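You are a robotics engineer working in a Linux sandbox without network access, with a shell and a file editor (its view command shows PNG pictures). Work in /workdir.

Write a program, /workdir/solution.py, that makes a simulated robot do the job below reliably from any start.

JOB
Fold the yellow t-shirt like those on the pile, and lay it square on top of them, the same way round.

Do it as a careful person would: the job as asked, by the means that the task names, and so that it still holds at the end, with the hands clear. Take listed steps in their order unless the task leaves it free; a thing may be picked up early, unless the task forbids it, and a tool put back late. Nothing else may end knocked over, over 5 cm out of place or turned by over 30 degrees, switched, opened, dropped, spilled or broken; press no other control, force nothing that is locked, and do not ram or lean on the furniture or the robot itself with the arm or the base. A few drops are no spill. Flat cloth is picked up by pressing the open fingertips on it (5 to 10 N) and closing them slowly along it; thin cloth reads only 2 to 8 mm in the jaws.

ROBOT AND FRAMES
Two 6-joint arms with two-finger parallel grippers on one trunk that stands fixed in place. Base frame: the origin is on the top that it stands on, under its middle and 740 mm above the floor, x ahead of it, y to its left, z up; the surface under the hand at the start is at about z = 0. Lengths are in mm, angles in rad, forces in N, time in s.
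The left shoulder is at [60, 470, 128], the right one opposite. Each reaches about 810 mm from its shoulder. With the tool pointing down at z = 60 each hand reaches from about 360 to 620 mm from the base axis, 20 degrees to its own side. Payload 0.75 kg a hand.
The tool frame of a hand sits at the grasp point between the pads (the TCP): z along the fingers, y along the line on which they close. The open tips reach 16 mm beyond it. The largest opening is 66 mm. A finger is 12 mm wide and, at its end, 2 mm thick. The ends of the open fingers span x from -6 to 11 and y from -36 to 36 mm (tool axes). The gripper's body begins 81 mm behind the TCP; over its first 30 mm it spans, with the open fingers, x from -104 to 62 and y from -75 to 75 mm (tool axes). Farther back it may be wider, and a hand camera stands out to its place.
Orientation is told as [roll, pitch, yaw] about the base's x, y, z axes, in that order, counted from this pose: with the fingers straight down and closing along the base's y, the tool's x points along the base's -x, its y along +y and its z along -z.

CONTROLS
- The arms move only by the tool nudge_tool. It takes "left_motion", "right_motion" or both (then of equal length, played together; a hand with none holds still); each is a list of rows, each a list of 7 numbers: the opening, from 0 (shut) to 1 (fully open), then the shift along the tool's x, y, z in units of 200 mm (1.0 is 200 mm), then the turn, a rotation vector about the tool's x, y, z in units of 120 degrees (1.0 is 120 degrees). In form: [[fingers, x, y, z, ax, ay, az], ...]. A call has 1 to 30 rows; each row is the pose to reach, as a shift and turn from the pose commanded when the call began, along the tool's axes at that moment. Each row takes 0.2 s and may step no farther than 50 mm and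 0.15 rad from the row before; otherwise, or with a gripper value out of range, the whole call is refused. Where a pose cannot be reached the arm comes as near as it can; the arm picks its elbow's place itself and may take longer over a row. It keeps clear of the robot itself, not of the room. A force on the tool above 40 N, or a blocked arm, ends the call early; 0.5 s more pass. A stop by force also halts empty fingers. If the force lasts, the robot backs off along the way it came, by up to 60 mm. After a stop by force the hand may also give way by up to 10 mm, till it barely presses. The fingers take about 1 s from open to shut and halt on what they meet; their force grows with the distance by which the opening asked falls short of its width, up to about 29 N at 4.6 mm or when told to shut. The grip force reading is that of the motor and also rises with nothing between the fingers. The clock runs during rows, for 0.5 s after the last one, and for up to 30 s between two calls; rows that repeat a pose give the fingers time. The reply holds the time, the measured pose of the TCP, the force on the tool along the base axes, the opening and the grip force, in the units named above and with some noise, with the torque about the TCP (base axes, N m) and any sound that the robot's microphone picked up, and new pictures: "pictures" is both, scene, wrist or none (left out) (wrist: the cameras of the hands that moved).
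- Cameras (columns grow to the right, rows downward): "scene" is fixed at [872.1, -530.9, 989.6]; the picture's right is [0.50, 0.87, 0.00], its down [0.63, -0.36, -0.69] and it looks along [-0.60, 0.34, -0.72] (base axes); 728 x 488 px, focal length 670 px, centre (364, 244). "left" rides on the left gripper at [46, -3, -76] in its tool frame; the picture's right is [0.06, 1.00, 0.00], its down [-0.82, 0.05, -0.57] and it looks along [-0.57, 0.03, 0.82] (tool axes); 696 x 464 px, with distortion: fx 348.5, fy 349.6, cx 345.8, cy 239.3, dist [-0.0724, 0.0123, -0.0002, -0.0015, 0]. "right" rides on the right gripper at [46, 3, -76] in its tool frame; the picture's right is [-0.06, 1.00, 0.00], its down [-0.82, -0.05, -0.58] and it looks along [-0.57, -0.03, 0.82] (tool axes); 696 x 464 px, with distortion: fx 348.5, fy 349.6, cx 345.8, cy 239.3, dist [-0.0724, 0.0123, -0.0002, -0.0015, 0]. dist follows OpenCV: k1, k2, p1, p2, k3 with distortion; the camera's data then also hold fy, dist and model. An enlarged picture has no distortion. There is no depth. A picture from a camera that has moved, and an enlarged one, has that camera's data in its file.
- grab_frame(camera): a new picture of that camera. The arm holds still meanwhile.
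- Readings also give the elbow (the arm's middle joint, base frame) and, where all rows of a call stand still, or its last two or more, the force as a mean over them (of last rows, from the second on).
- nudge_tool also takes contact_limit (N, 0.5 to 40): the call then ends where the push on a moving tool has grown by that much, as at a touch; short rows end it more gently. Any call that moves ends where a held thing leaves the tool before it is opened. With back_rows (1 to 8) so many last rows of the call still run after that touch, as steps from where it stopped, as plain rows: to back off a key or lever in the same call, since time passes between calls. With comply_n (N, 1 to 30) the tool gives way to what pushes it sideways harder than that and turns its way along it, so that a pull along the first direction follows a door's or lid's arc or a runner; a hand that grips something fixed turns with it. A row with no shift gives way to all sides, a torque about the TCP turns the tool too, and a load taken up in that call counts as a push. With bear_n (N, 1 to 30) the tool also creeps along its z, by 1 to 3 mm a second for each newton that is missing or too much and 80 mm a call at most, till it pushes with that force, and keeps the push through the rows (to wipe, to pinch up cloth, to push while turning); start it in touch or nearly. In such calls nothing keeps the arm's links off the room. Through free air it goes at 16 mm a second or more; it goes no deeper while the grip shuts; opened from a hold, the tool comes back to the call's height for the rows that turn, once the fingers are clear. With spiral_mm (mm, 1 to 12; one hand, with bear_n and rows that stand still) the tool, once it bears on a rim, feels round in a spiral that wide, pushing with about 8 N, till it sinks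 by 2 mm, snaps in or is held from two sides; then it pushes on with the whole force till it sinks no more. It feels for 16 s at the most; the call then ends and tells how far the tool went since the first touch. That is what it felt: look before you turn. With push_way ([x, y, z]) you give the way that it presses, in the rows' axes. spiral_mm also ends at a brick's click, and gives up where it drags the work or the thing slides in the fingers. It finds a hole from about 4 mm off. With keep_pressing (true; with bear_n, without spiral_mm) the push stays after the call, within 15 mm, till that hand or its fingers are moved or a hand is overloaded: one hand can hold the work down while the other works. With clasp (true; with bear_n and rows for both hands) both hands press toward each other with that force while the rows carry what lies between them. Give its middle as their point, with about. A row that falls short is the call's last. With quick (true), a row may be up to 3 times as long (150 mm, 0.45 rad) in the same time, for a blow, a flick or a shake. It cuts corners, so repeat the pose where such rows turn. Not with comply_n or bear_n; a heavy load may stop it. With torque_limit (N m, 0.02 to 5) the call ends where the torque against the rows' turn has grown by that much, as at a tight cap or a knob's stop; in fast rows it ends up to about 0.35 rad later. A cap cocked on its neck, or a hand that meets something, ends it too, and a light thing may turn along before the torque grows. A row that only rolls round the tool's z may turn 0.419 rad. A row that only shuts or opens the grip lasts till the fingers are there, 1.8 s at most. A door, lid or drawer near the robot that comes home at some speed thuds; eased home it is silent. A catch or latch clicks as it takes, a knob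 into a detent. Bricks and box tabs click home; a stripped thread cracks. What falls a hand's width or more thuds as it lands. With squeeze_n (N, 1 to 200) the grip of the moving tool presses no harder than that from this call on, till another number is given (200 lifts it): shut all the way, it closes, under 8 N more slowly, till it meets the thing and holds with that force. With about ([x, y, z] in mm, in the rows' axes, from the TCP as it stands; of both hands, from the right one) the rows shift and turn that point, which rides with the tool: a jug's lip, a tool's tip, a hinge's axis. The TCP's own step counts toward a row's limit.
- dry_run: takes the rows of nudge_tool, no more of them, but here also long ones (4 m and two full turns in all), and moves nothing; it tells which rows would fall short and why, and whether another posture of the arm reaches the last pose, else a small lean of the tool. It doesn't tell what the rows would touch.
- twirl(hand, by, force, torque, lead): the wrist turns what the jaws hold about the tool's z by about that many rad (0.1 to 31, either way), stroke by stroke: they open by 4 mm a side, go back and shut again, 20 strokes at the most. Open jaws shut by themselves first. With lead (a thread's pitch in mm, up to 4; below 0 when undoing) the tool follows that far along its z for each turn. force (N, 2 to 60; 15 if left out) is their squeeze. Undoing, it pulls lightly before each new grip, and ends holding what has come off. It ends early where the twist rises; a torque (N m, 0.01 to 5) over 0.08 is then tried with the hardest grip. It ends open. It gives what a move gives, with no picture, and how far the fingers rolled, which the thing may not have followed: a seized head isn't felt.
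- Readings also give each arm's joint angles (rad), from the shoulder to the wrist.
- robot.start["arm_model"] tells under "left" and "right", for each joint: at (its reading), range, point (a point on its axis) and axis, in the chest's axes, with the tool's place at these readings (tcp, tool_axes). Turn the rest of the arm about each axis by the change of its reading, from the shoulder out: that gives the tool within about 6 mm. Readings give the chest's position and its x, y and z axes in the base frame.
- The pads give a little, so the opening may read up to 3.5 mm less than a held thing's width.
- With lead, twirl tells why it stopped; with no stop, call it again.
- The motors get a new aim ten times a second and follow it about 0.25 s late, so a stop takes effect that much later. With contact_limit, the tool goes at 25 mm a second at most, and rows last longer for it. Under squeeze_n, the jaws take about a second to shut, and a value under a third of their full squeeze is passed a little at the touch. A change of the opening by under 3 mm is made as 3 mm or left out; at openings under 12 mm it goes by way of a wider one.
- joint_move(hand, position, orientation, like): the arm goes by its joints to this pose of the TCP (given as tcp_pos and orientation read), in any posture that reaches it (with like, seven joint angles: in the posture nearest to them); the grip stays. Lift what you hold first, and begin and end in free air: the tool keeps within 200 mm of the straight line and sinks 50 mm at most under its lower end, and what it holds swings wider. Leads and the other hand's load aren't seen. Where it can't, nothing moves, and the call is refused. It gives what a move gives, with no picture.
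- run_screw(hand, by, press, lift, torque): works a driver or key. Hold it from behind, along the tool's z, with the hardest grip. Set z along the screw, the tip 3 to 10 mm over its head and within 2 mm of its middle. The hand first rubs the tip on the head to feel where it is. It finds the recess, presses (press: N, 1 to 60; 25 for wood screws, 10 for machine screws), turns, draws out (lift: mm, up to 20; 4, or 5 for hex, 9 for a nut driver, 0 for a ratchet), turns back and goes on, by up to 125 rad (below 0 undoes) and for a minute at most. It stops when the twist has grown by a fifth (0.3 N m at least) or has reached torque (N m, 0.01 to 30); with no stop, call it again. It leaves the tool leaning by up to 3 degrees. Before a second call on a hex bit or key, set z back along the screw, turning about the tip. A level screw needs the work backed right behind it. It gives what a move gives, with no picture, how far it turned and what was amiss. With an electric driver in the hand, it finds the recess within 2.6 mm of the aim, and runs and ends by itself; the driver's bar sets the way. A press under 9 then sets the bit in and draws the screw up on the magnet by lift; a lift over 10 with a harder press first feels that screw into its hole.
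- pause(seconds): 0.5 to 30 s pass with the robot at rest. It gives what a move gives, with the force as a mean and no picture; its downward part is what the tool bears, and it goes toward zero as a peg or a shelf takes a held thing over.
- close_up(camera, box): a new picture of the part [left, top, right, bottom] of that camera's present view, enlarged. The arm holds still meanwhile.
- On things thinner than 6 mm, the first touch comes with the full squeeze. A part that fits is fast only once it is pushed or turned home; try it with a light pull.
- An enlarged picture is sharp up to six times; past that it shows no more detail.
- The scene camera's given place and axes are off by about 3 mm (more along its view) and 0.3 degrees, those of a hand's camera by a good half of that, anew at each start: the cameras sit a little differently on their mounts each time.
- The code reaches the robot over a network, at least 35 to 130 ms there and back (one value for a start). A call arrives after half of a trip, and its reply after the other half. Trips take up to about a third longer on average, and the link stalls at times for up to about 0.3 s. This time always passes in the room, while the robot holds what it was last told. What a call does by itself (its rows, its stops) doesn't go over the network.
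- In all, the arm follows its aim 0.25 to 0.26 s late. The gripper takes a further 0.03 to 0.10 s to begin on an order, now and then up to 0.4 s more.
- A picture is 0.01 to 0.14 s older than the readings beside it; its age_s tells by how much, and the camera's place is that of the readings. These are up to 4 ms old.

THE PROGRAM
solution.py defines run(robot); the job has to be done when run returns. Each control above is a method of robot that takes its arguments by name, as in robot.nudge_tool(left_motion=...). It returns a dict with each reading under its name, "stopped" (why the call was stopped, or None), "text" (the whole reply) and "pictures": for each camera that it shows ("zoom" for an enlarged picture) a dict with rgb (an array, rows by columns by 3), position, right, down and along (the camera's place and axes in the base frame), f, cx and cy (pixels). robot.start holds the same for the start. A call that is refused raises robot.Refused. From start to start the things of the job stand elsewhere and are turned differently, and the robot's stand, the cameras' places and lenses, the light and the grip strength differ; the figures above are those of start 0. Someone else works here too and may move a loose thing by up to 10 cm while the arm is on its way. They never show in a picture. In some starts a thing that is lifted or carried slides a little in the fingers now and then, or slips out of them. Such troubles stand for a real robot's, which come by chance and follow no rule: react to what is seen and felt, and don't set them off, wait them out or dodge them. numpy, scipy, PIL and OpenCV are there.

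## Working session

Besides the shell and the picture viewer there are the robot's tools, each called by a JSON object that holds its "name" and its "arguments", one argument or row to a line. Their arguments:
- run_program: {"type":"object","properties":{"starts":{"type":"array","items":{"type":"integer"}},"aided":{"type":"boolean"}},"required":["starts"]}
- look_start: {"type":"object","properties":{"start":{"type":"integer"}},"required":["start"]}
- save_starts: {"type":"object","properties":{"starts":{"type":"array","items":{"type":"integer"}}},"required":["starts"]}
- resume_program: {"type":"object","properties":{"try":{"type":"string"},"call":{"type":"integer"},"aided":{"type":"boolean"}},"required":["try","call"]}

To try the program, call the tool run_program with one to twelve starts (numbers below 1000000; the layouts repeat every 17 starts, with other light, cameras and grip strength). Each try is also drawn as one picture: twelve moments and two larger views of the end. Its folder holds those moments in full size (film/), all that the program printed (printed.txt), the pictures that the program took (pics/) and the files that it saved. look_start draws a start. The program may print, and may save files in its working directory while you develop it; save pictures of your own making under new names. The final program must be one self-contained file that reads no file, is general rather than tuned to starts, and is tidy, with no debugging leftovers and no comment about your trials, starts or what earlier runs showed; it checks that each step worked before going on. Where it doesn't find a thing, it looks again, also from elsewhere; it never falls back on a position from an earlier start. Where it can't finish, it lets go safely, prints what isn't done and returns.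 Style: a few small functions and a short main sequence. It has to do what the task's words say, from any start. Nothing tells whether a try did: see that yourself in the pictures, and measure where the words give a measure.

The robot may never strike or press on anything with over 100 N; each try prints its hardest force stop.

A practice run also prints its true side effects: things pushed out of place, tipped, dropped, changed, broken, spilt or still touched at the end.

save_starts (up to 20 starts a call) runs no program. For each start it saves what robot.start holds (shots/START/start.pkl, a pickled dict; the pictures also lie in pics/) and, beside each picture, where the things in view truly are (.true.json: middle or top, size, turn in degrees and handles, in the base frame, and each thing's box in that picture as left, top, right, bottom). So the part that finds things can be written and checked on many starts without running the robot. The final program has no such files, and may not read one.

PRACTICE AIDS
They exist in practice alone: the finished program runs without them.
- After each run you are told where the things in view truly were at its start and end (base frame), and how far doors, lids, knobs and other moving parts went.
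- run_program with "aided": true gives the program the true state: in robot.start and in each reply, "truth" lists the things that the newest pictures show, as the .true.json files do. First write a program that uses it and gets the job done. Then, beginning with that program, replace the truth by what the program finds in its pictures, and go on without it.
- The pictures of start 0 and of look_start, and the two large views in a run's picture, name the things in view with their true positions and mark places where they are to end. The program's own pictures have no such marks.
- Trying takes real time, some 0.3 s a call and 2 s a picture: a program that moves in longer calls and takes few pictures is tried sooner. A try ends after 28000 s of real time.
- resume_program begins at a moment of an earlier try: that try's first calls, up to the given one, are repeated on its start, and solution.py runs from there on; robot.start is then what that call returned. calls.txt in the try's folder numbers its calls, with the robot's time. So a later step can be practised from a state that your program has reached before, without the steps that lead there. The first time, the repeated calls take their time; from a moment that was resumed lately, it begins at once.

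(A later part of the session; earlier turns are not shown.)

View /tmp/m0.png

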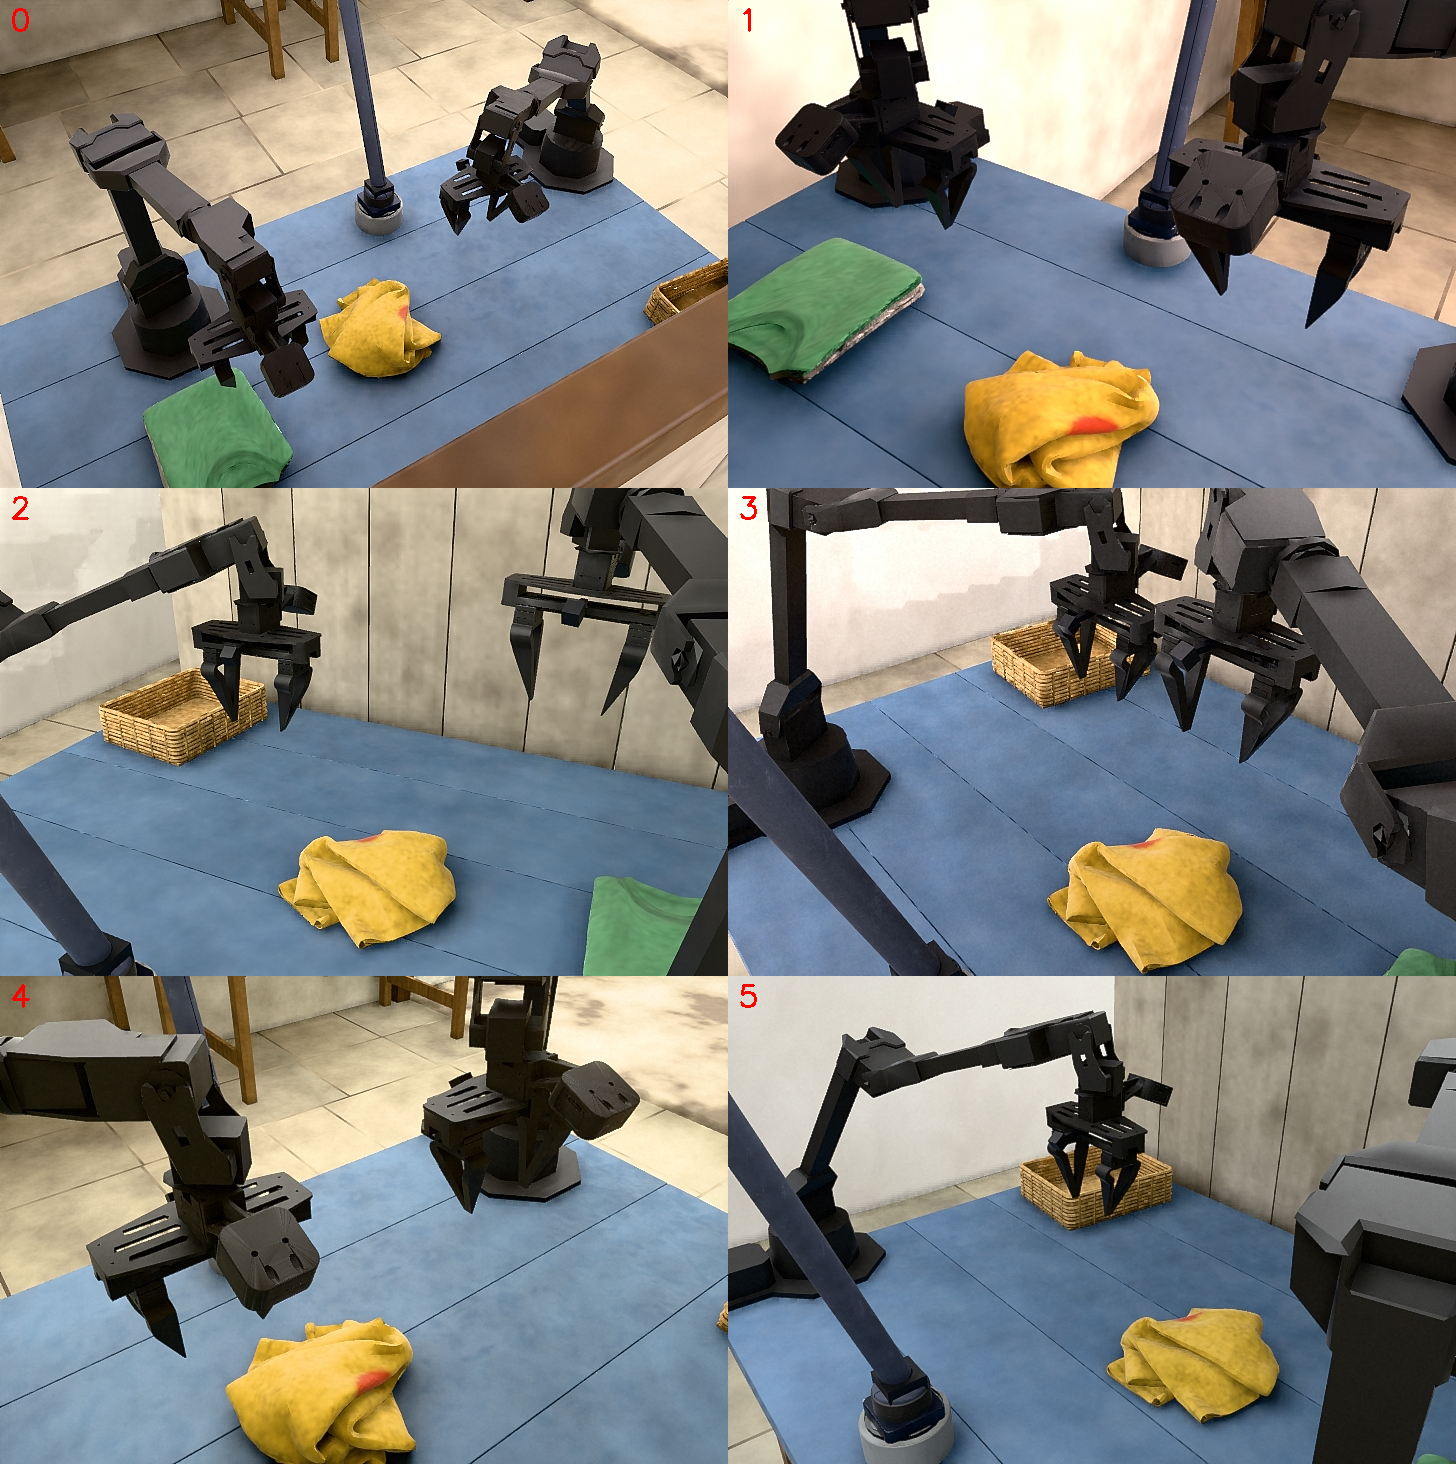

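View /tmp/m1.png

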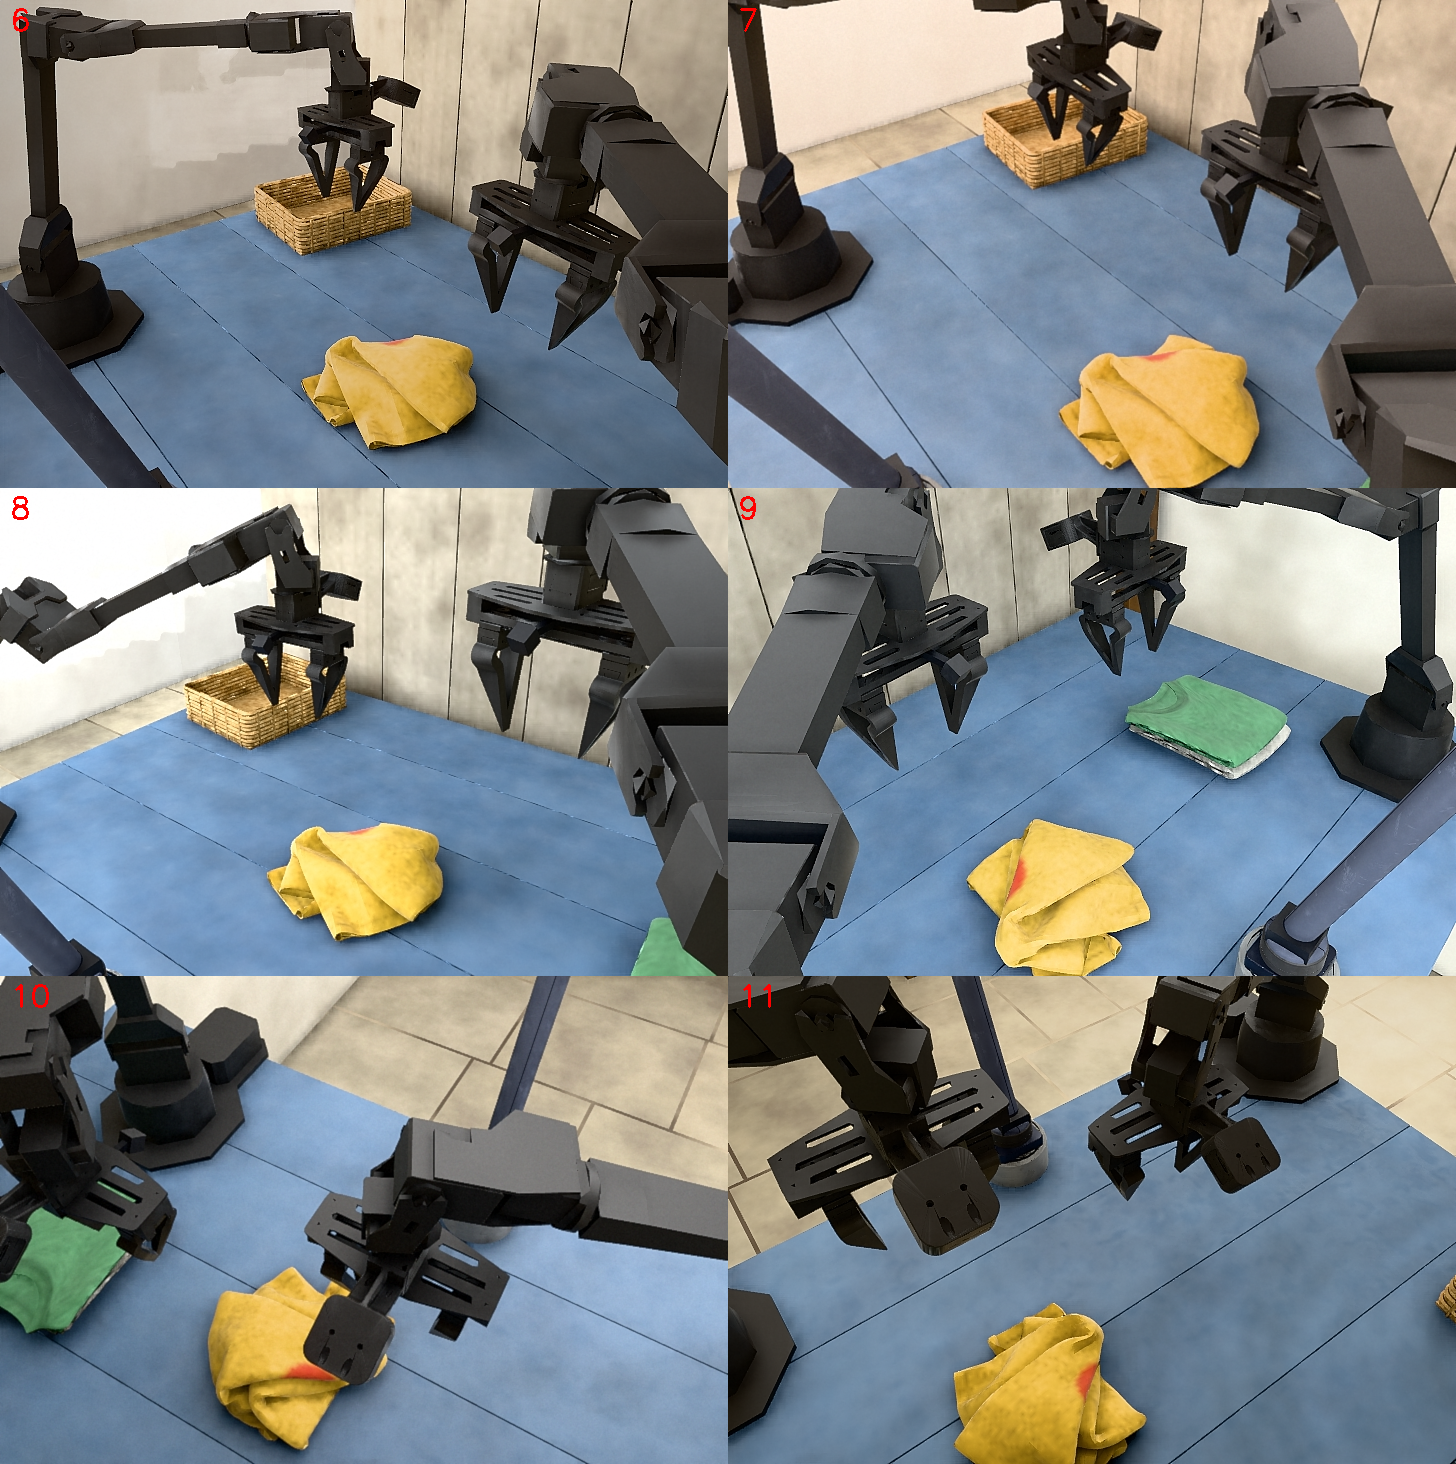

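View /tmp/m2.png

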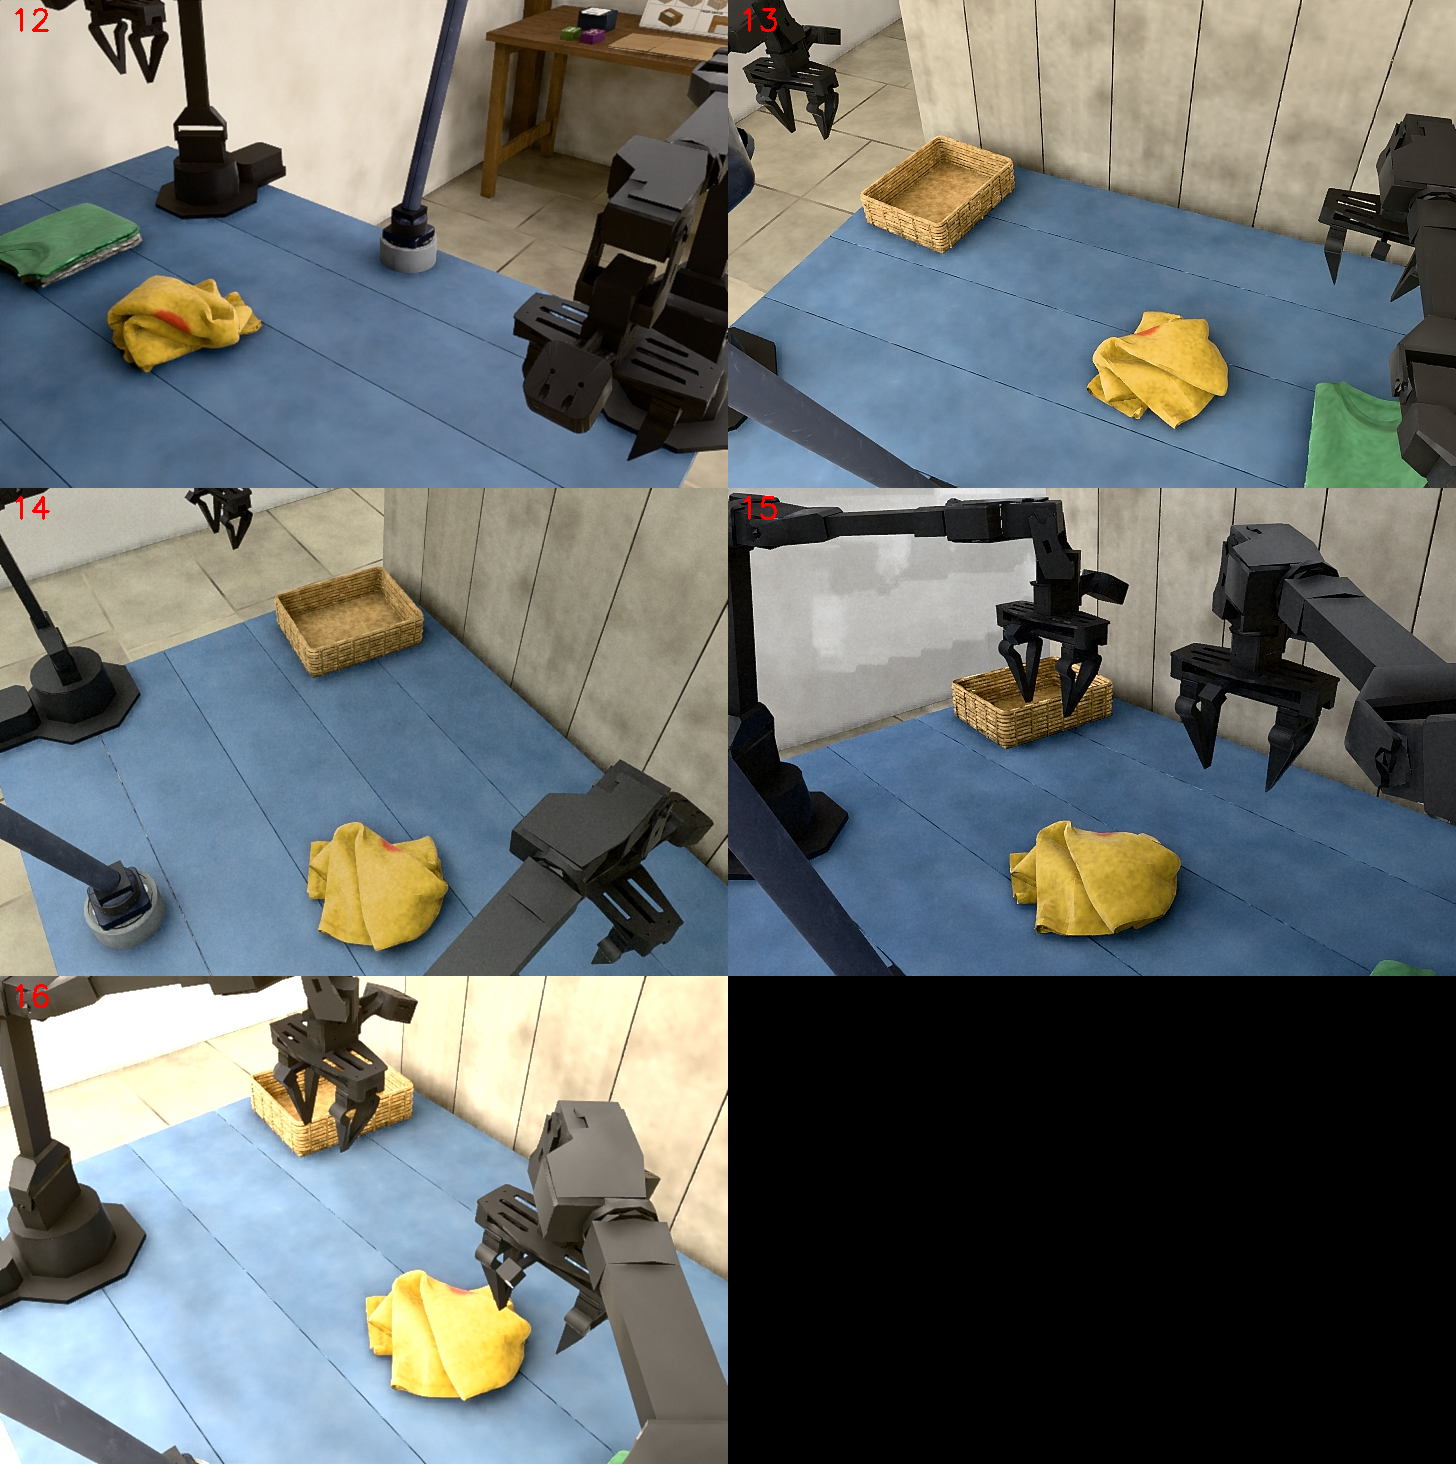

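```bash
cd /workdir; python3 -c "
import json,pickle,numpy as np
for i in range(17):
    th={}
    for c in ['scene','left','right']:
        for t in json.load(open(f'shots/{i}/pics/000_{c}.true.json'))['things']: th[t['name']]=t
    d=pickle.load(open(f'shots/{i}/start.pkl','rb'))
    print(i,'cam',d['pictures']['scene']['position'],d['pictures']['scene']['f'],'L',d['left_tcp_pos'],d['left_orientation'],'R',d['right_tcp_pos'],d['right_orientation'], d['chest position'], d['arm_model']['left']['point'][0], d['arm_model']['right']['point'][0])
    for n,t in th.items():
        t=dict(t); t.pop('box',0); t.pop('name'); t.pop('corners',0)
        print('    ',n,t)
"
```

```text
0 cam [ 872.1 -530.9  989.6] 670.4 L [288.1, 14.8, 224.9] [0.016, 0.007, -0.005] R [386.5, -410.6, 260.2] [-0.002, 0.014, 0.001] [0.1, -0.0, 128.0] [60.0, 470.0, -48.0] [60.0, -470.0, -48.0]
     yellow t-shirt {'centre': [262.0, -155.0, 22.0], 'top_z': 65.0, 'own_corners': [[236.0, -204.0, 3.0], [261.0, -148.0, 2.0], [325.0, -184.0, 1.0], [156.0, -91.0, 2.0]], 'lies_open': 0.22, 'neck': [276.0, -99.0, 2.0]}
     folded green t-shirt {'centre': [321.0, -485.0, 31.0], 'size': [189.0, 229.0, 21.0], 'yaw': -89.0, 'tilt': 0, 'foot_top_z': [21.0, 42.0]}
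     folded white t-shirt {'centre': [320.0, -493.0, 10.0], 'size': [189.0, 229.0, 21.0], 'yaw': -91.0, 'tilt': 0, 'foot_top_z': [-2.0, 22.0]}
1 cam [712.3 352.8 589.8] 670.4 L [330.7, 255.9, 271.8] [0.009, 0.012, -0.004] R [339.9, -95.6, 225.5] [-0.012, 0.009, 0.002] [0.0, 0.0, 127.9] [60.0, 470.0, -48.0] [60.0, -470.0, -48.0]
     yellow t-shirt {'centre': [349.0, 70.0, 22.0], 'top_z': 65.0, 'own_corners': [[330.0, 18.0, 3.0], [348.0, 77.0, 2.0], [416.0, 49.0, 1.0], [237.0, 121.0, 2.0]], 'lies_open': 0.22, 'neck': [357.0, 127.0, 2.0]}
     folded green t-shirt {'centre': [371.0, -285.0, 31.0], 'size': [189.0, 229.0, 21.0], 'yaw': -89.0, 'tilt': 0, 'foot_top_z': [21.0, 42.0]}
     folded white t-shirt {'centre': [370.0, -293.0, 10.0], 'size': [189.0, 229.0, 21.0], 'yaw': -91.0, 'tilt': 0, 'foot_top_z': [-2.0, 22.0]}
2 cam [-314.6 -422.6  541.6] 670.4 L [288.8, 2.4, 225.3] [0.014, 0.007, -0.005] R [310.4, -343.7, 304.7] [-0.007, 0.009, 0.0] [0.2, -0.0, 128.0] [60.0, 470.0, -48.0] [60.0, -470.0, -48.0]
     yellow t-shirt {'centre': [309.0, -148.0, 22.0], 'top_z': 65.0, 'own_corners': [[260.0, -175.0, 3.0], [313.0, -142.0, 2.0], [346.0, -208.0, 1.0], [258.0, -36.0, 2.0]], 'lies_open': 0.22, 'neck': [353.0, -110.0, 2.0]}
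     folded green t-shirt {'centre': [321.0, -485.0, 31.0], 'size': [189.0, 229.0, 21.0], 'yaw': -89.0, 'tilt': 0, 'foot_top_z': [21.0, 42.0]}
     folded white t-shirt {'centre': [320.0, -493.0, 10.0], 'size': [189.0, 229.0, 21.0], 'yaw': -91.0, 'tilt': 0, 'foot_top_z': [-2.0, 22.0]}
3 cam [-143.  -396.7  571.6] 670.4 L [323.9, 139.5, 226.4] [0.012, 0.009, -0.003] R [278.9, -73.9, 265.2] [-0.012, 0.005, 0.001] [0.1, 0.0, 128.0] [60.0, 470.0, -48.0] [60.0, -470.0, -48.0]
     yellow t-shirt {'centre': [286.0, -7.0, 22.0], 'top_z': 65.0, 'own_corners': [[253.0, -51.0, 3.0], [287.0, 0.0, 2.0], [344.0, -47.0, 1.0], [194.0, 74.0, 2.0]], 'lies_open': 0.22, 'neck': [310.0, 45.0, 2.0]}
     folded green t-shirt {'centre': [321.0, -335.0, 31.0], 'size': [189.0, 229.0, 21.0], 'yaw': -89.0, 'tilt': 0, 'foot_top_z': [21.0, 42.0]}
     folded white t-shirt {'centre': [320.0, -343.0, 10.0], 'size': [189.0, 229.0, 21.0], 'yaw': -91.0, 'tilt': 0, 'foot_top_z': [-2.0, 22.0]}
4 cam [ 661.  -292.5  597.1] 670.4 L [332.9, 115.4, 254.2] [0.012, 0.01, -0.005] R [310.6, -167.1, 226.7] [-0.009, 0.01, 0.007] [0.0, -0.1, 127.7] [60.0, 470.0, -48.0] [60.0, -470.0, -48.0]
     yellow t-shirt {'centre': [271.0, -46.0, 22.0], 'top_z': 65.0, 'own_corners': [[220.0, -70.0, 3.0], [275.0, -40.0, 2.0], [304.0, -108.0, 1.0], [227.0, 69.0, 2.0]], 'lies_open': 0.22, 'neck': [317.0, -11.0, 2.0]}
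     folded green t-shirt {'centre': [321.0, -385.0, 31.0], 'size': [189.0, 229.0, 21.0], 'yaw': -89.0, 'tilt': 0, 'foot_top_z': [21.0, 42.0]}
     folded white t-shirt {'centre': [320.0, -393.0, 10.0], 'size': [189.0, 229.0, 21.0], 'yaw': -91.0, 'tilt': 0, 'foot_top_z': [-2.0, 22.0]}
5 cam [-201.9 -574.9  574.8] 670.4 L [287.9, 21.4, 225.0] [0.014, 0.007, -0.005] R [370.6, -370.3, 255.9] [-0.005, 0.012, 0.002] [-0.2, 0.0, 127.8] [60.0, 470.0, -48.0] [60.0, -470.0, -48.0]
     yellow t-shirt {'centre': [363.0, -119.0, 22.0], 'top_z': 65.0, 'own_corners': [[333.0, -166.0, 3.0], [363.0, -112.0, 2.0], [424.0, -153.0, 1.0], [264.0, -46.0, 2.0]], 'lies_open': 0.22, 'neck': [383.0, -64.0, 2.0]}
     folded green t-shirt {'centre': [321.0, -485.0, 31.0], 'size': [189.0, 229.0, 21.0], 'yaw': -89.0, 'tilt': 0, 'foot_top_z': [21.0, 42.0]}
6 cam [-114.2 -441.3  546.2] 670.4 L [367.8, 197.7, 226.1] [0.01, 0.01, -0.003] R [322.4, -142.5, 226.2] [-0.012, 0.009, 0.005] [0.1, -0.0, 128.1] [60.0, 470.0, -48.0] [60.0, -470.0, -48.0]
     yellow t-shirt {'centre': [347.0, 53.0, 22.0], 'top_z': 65.0, 'own_corners': [[308.0, 13.0, 3.0], [349.0, 60.0, 2.0], [400.0, 7.0, 1.0], [266.0, 145.0, 2.0]], 'lies_open': 0.22, 'neck': [378.0, 102.0, 2.0]}
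     folded green t-shirt {'centre': [321.0, -335.0, 31.0], 'size': [189.0, 229.0, 21.0], 'yaw': -89.0, 'tilt': 0, 'foot_top_z': [21.0, 42.0]}
     folded white t-shirt {'centre': [320.0, -343.0, 10.0], 'size': [189.0, 229.0, 21.0], 'yaw': -91.0, 'tilt': 0, 'foot_top_z': [-2.0, 22.0]}
7 cam [ -77.  -377.1  615.1] 670.4 L [361.8, 207.6, 226.8] [0.009, 0.011, -0.003] R [337.4, -103.1, 249.3] [-0.014, 0.011, 0.005] [0.1, 0.0, 128.0] [60.0, 470.0, -48.0] [60.0, -470.0, -48.0]
     yellow t-shirt {'centre': [311.0, -46.0, 22.0], 'top_z': 65.0, 'own_corners': [[278.0, -91.0, 3.0], [311.0, -39.0, 2.0], [369.0, -84.0, 1.0], [216.0, 33.0, 2.0]], 'lies_open': 0.21, 'neck': [333.0, 7.0, 2.0]}
     folded green t-shirt {'centre': [321.0, -335.0, 31.0], 'size': [189.0, 229.0, 21.0], 'yaw': -89.0, 'tilt': 0, 'foot_top_z': [21.0, 42.0]}
     folded white t-shirt {'centre': [320.0, -343.0, 10.0], 'size': [189.0, 229.0, 21.0], 'yaw': -91.0, 'tilt': 0, 'foot_top_z': [-2.0, 22.0]}
     wicker basket {'centre': [590.0, 530.0, 35.0], 'size': [250.0, 200.0, 70.0], 'yaw': -6.0, 'tilt': 0, 'foot_top_z': [0.0, 70.0]}
8 cam [-187.  -479.9  553.4] 670.4 L [351.6, 33.5, 227.9] [0.005, 0.004, -0.004] R [283.1, -308.4, 315.1] [-0.007, 0.008, 0.002] [0.0, -0.0, 128.2] [60.0, 470.0, -48.0] [60.0, -470.0, -48.0]
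     yellow t-shirt {'centre': [348.0, -79.0, 22.0], 'top_z': 65.0, 'own_corners': [[302.0, -110.0, 3.0], [351.0, -72.0, 2.0], [390.0, -135.0, 1.0], [287.0, 28.0, 2.0]], 'lies_open': 0.22, 'neck': [388.0, -37.0, 2.0]}
     folded green t-shirt {'centre': [371.0, -485.0, 31.0], 'size': [189.0, 229.0, 21.0], 'yaw': -89.0, 'tilt': 0, 'foot_top_z': [21.0, 42.0]}
     folded white t-shirt {'centre': [370.0, -493.0, 10.0], 'size': [189.0, 229.0, 21.0], 'yaw': -91.0, 'tilt': 0, 'foot_top_z': [-2.0, 22.0]}
9 cam [-121.9  443.5  626.5] 670.4 L [298.9, 188.9, 289.7] [0.012, 0.01, -0.004] R [276.1, -84.9, 270.5] [-0.014, 0.007, 0.005] [-0.0, 0.1, 127.9] [60.0, 470.0, -48.0] [60.0, -470.0, -48.0]
     yellow t-shirt {'centre': [260.0, 65.0, 22.0], 'top_z': 65.0, 'own_corners': [[217.0, 30.0, 3.0], [263.0, 72.0, 2.0], [308.0, 14.0, 1.0], [189.0, 166.0, 2.0]], 'lies_open': 0.22, 'neck': [296.0, 111.0, 2.0]}
     folded green t-shirt {'centre': [321.0, -335.0, 31.0], 'size': [189.0, 229.0, 21.0], 'yaw': -89.0, 'tilt': 0, 'foot_top_z': [21.0, 42.0]}
     folded white t-shirt {'centre': [320.0, -343.0, 10.0], 'size': [189.0, 229.0, 21.0], 'yaw': -91.0, 'tilt': 0, 'foot_top_z': [-2.0, 22.0]}
10 cam [517.4 117.5 737.1] 670.4 L [287.1, 24.3, 224.8] [0.017, 0.007, -0.005] R [342.6, -238.1, 226.8] [-0.009, 0.012, 0.003] [0.0, -0.0, 128.0] [60.0, 470.0, -48.0] [60.0, -470.0, -48.0]
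     yellow t-shirt {'centre': [296.0, -108.0, 22.0], 'top_z': 65.0, 'own_corners': [[258.0, -149.0, 3.0], [297.0, -101.0, 2.0], [350.0, -152.0, 1.0], [211.0, -19.0, 2.0]], 'lies_open': 0.22, 'neck': [324.0, -58.0, 2.0]}
     folded green t-shirt {'centre': [321.0, -435.0, 31.0], 'size': [189.0, 229.0, 21.0], 'yaw': -89.0, 'tilt': 0, 'foot_top_z': [21.0, 42.0]}
     folded white t-shirt {'centre': [320.0, -443.0, 10.0], 'size': [189.0, 229.0, 21.0], 'yaw': -91.0, 'tilt': 0, 'foot_top_z': [-2.0, 22.0]}
11 cam [ 606.6 -293.8  726.7] 670.4 L [288.0, 12.6, 224.8] [0.014, 0.009, -0.005] R [280.0, -216.3, 324.9] [-0.01, 0.007, 0.002] [0.0, -0.1, 128.0] [60.0, 470.0, -48.0] [60.0, -470.0, -48.0]
     yellow t-shirt {'centre': [339.0, -167.0, 22.0], 'top_z': 65.0, 'own_corners': [[305.0, -211.0, 3.0], [340.0, -160.0, 2.0], [397.0, -207.0, 1.0], [247.0, -85.0, 2.0]], 'lies_open': 0.21, 'neck': [364.0, -115.0, 2.0]}
     folded green t-shirt {'centre': [371.0, -485.0, 31.0], 'size': [189.0, 229.0, 21.0], 'yaw': -89.0, 'tilt': 0, 'foot_top_z': [21.0, 42.0]}
     folded white t-shirt {'centre': [370.0, -493.0, 10.0], 'size': [189.0, 229.0, 21.0], 'yaw': -91.0, 'tilt': 0, 'foot_top_z': [-2.0, 22.0]}
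12 cam [836.6 579.2 620.8] 670.4 L [395.2, 470.8, 203.2] [0.002, 0.014, -0.002] R [293.5, -298.5, 350.8] [-0.009, 0.011, 0.001] [-0.0, 0.0, 127.9] [60.0, 470.0, -48.0] [60.0, -470.0, -48.0]
     yellow t-shirt {'centre': [381.0, -156.0, 22.0], 'top_z': 65.0, 'own_corners': [[336.0, -189.0, 3.0], [384.0, -149.0, 2.0], [425.0, -210.0, 1.0], [314.0, -52.0, 2.0]], 'lies_open': 0.22, 'neck': [419.0, -112.0, 2.0]}
     wicker basket {'centre': [640.0, 380.0, 35.0], 'size': [250.0, 200.0, 70.0], 'yaw': -6.0, 'tilt': 0, 'foot_top_z': [0.0, 70.0]}
     folded green t-shirt {'centre': [371.0, -485.0, 31.0], 'size': [189.0, 229.0, 21.0], 'yaw': -89.0, 'tilt': 0, 'foot_top_z': [21.0, 42.0]}
     folded white t-shirt {'centre': [370.0, -493.0, 10.0], 'size': [189.0, 229.0, 21.0], 'yaw': -91.0, 'tilt': 0, 'foot_top_z': [-2.0, 22.0]}
13 cam [-297.4 -318.7  847.3] 670.4 L [396.6, 470.5, 273.1] [-0.002, 0.014, 0.0] R [379.1, -401.4, 278.6] [-0.003, 0.012, 0.002] [0.1, -0.0, 128.0] [60.0, 470.0, -48.0] [60.0, -470.0, -48.0]
     yellow t-shirt {'centre': [367.0, -168.0, 22.0], 'top_z': 65.0, 'own_corners': [[326.0, -206.0, 3.0], [369.0, -161.0, 2.0], [417.0, -217.0, 1.0], [289.0, -73.0, 2.0]], 'lies_open': 0.21, 'neck': [399.0, -121.0, 2.0]}
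     folded green t-shirt {'centre': [321.0, -485.0, 31.0], 'size': [189.0, 229.0, 21.0], 'yaw': -89.0, 'tilt': 0, 'foot_top_z': [21.0, 42.0]}
     wicker basket {'centre': [590.0, 380.0, 35.0], 'size': [250.0, 200.0, 70.0], 'yaw': -6.0, 'tilt': 0, 'foot_top_z': [0.0, 70.0]}
14 cam [  52.  -548.9  879. ] 658.4 L [396.3, 470.0, 248.7] [0.002, 0.014, -0.004] R [395.9, -402.6, 255.3] [0.0, 0.012, 0.002] [0.2, -0.1, 128.0] [60.0, 470.0, -48.0] [60.0, -470.0, -48.0]
     yellow t-shirt {'centre': [329.0, -153.0, 22.0], 'top_z': 65.0, 'own_corners': [[278.0, -175.0, 3.0], [334.0, -148.0, 2.0], [360.0, -216.0, 1.0], [289.0, -37.0, 2.0]], 'lies_open': 0.22, 'neck': [376.0, -120.0, 2.0]}
     folded green t-shirt {'centre': [321.0, -485.0, 31.0], 'size': [189.0, 229.0, 21.0], 'yaw': -89.0, 'tilt': 0, 'foot_top_z': [21.0, 42.0]}
     wicker basket {'centre': [590.0, 380.0, 35.0], 'size': [250.0, 200.0, 70.0], 'yaw': -6.0, 'tilt': 0, 'foot_top_z': [0.0, 70.0]}
15 cam [-164.  -413.1  521. ] 670.4 L [317.3, 154.0, 225.9] [0.012, 0.009, -0.004] R [337.5, -100.9, 225.6] [-0.012, 0.009, 0.004] [0.0, 0.2, 128.0] [60.0, 470.0, -48.0] [60.0, -470.0, -48.0]
     yellow t-shirt {'centre': [313.0, 64.0, 22.0], 'top_z': 65.0, 'own_corners': [[261.0, 43.0, 3.0], [318.0, 69.0, 2.0], [342.0, 0.0, 1.0], [276.0, 181.0, 2.0]], 'lies_open': 0.22, 'neck': [361.0, 96.0, 2.0]}
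     folded green t-shirt {'centre': [321.0, -335.0, 31.0], 'size': [189.0, 229.0, 21.0], 'yaw': -89.0, 'tilt': 0, 'foot_top_z': [21.0, 42.0]}
     folded white t-shirt {'centre': [320.0, -343.0, 10.0], 'size': [189.0, 229.0, 21.0], 'yaw': -91.0, 'tilt': 0, 'foot_top_z': [-2.0, 22.0]}
16 cam [ -49.9 -357.8  704.6] 670.4 L [314.2, 161.7, 283.4] [0.012, 0.009, -0.004] R [323.1, -141.0, 226.0] [-0.011, 0.009, 0.006] [0.0, -0.1, 128.2] [60.0, 470.0, -48.0] [60.0, -470.0, -48.0]
     yellow t-shirt {'centre': [386.0, -5.0, 22.0], 'top_z': 65.0, 'own_corners': [[334.0, -25.0, 3.0], [391.0, 0.0, 2.0], [415.0, -69.0, 1.0], [350.0, 112.0, 2.0]], 'lies_open': 0.22, 'neck': [434.0, 27.0, 2.0]}
     folded green t-shirt {'centre': [321.0, -335.0, 31.0], 'size': [189.0, 229.0, 21.0], 'yaw': -89.0, 'tilt': 0, 'foot_top_z': [21.0, 42.0]}
     folded white t-shirt {'centre': [320.0, -343.0, 10.0], 'size': [189.0, 229.0, 21.0], 'yaw': -91.0, 'tilt': 0, 'foot_top_z': [-2.0, 22.0]}
```

{"name": "look_start", "arguments": {
  "start": 9
}}

```text
time_s: 0.0
left_tcp_pos: [298.9, 188.9, 289.7]
left_orientation: [0.012, 0.01, -0.004]
left_wrist_force: [-0.3, 0.8, -0.4]
left_torque: [0.0, -0.03, -0.03]
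left_finger_gap: 66.0
left_grasp_force: 0.0
left_joint angles: [0.866, 0.066, 0.0, 1.283, 0.0, 1.808, 0.862]
left_elbow: [110.9, 409.8, 422.9]
right_tcp_pos: [276.1, -84.9, 270.5]
right_orientation: [-0.014, 0.007, 0.005]
right_wrist_force: [-0.9, 1.0, -0.4]
right_torque: [-0.01, 0.02, 0.02]
right_finger_gap: 66.0
right_grasp_force: 0.0
right_joint angles: [1.059, 0.337, 0.0, 0.969, 0.0, 1.852, 1.052]
right_elbow: [136.1, -334.8, 392.2]
chest position: [-0.0, 0.1, 127.9]
chest axes: [[1.0, -0.0002, 0.0], [0.0002, 1.0, 0.0], [0.0, 0.0, 1.0]]
pictures: runs/002_start9/pics/000_scene.png, runs/002_start9/pics/000_right.png, runs/002_start9/pics/000_left.png
```

View /workdir/runs/002_start9/pics/000_scene.png

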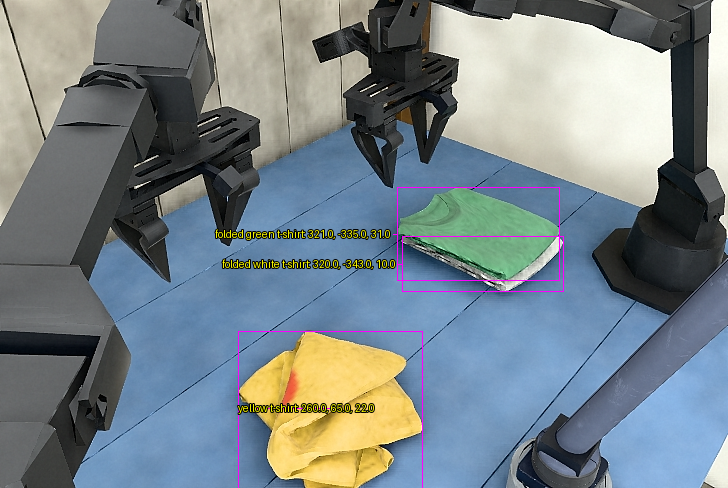

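```bash
cd /workdir; python3 -c "
import cv2,numpy as np
ims=[]
for i in range(17):
  for c in ['right','left']:
    m=cv2.imread(f'shots/{i}/pics/000_{c}.png'); m=cv2.resize(m,None,fx=.5,fy=.5,interpolation=cv2.INTER_AREA); cv2.putText(m,str(i)+c[0],(10,30),0,1,(0,0,255),2); ims.append(m)
ims+= [ims[0]*0]*2
cv2.imwrite('/tmp/w.png',np.vstack([np.hstack(ims[6*k:6*k+6]) for k in range(6)]))
"; which gcc g++ cc clang; python3 --version; python3 -c "import numba"; python3 -c "import mujoco"; python3 -c "import torch"; python3 -c "import matplotlib"; python3 -c "import sklearn"; lscpu | head -20
```

```text
Python 3.13.15which: no gcc in (/usr/local/sbin:/usr/local/bin:/usr/sbin:/usr/bin:/sbin:/bin)
which: no g++ in (/usr/local/sbin:/usr/local/bin:/usr/sbin:/usr/bin:/sbin:/bin)
which: no cc in (/usr/local/sbin:/usr/local/bin:/usr/sbin:/usr/bin:/sbin:/bin)
which: no clang in (/usr/local/sbin:/usr/local/bin:/usr/sbin:/usr/bin:/sbin:/bin)
Traceback (most recent call last):
  File "<string>", line 1, in <module>
    import numba
ModuleNotFoundError: No module named 'numba'
Traceback (most recent call last):
  File "<string>", line 1, in <module>
    import torch
ModuleNotFoundError: No module named 'torch'
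Traceback (most recent call last):
  File "<string>", line 1, in <module>
    import matplotlib
ModuleNotFoundError: No module named 'matplotlib'
Traceback (most recent call last):
  File "<string>", line 1, in <module>
    import sklearn
ModuleNotFoundError: No module named 'sklearn'
bash: lscpu: command not found
```

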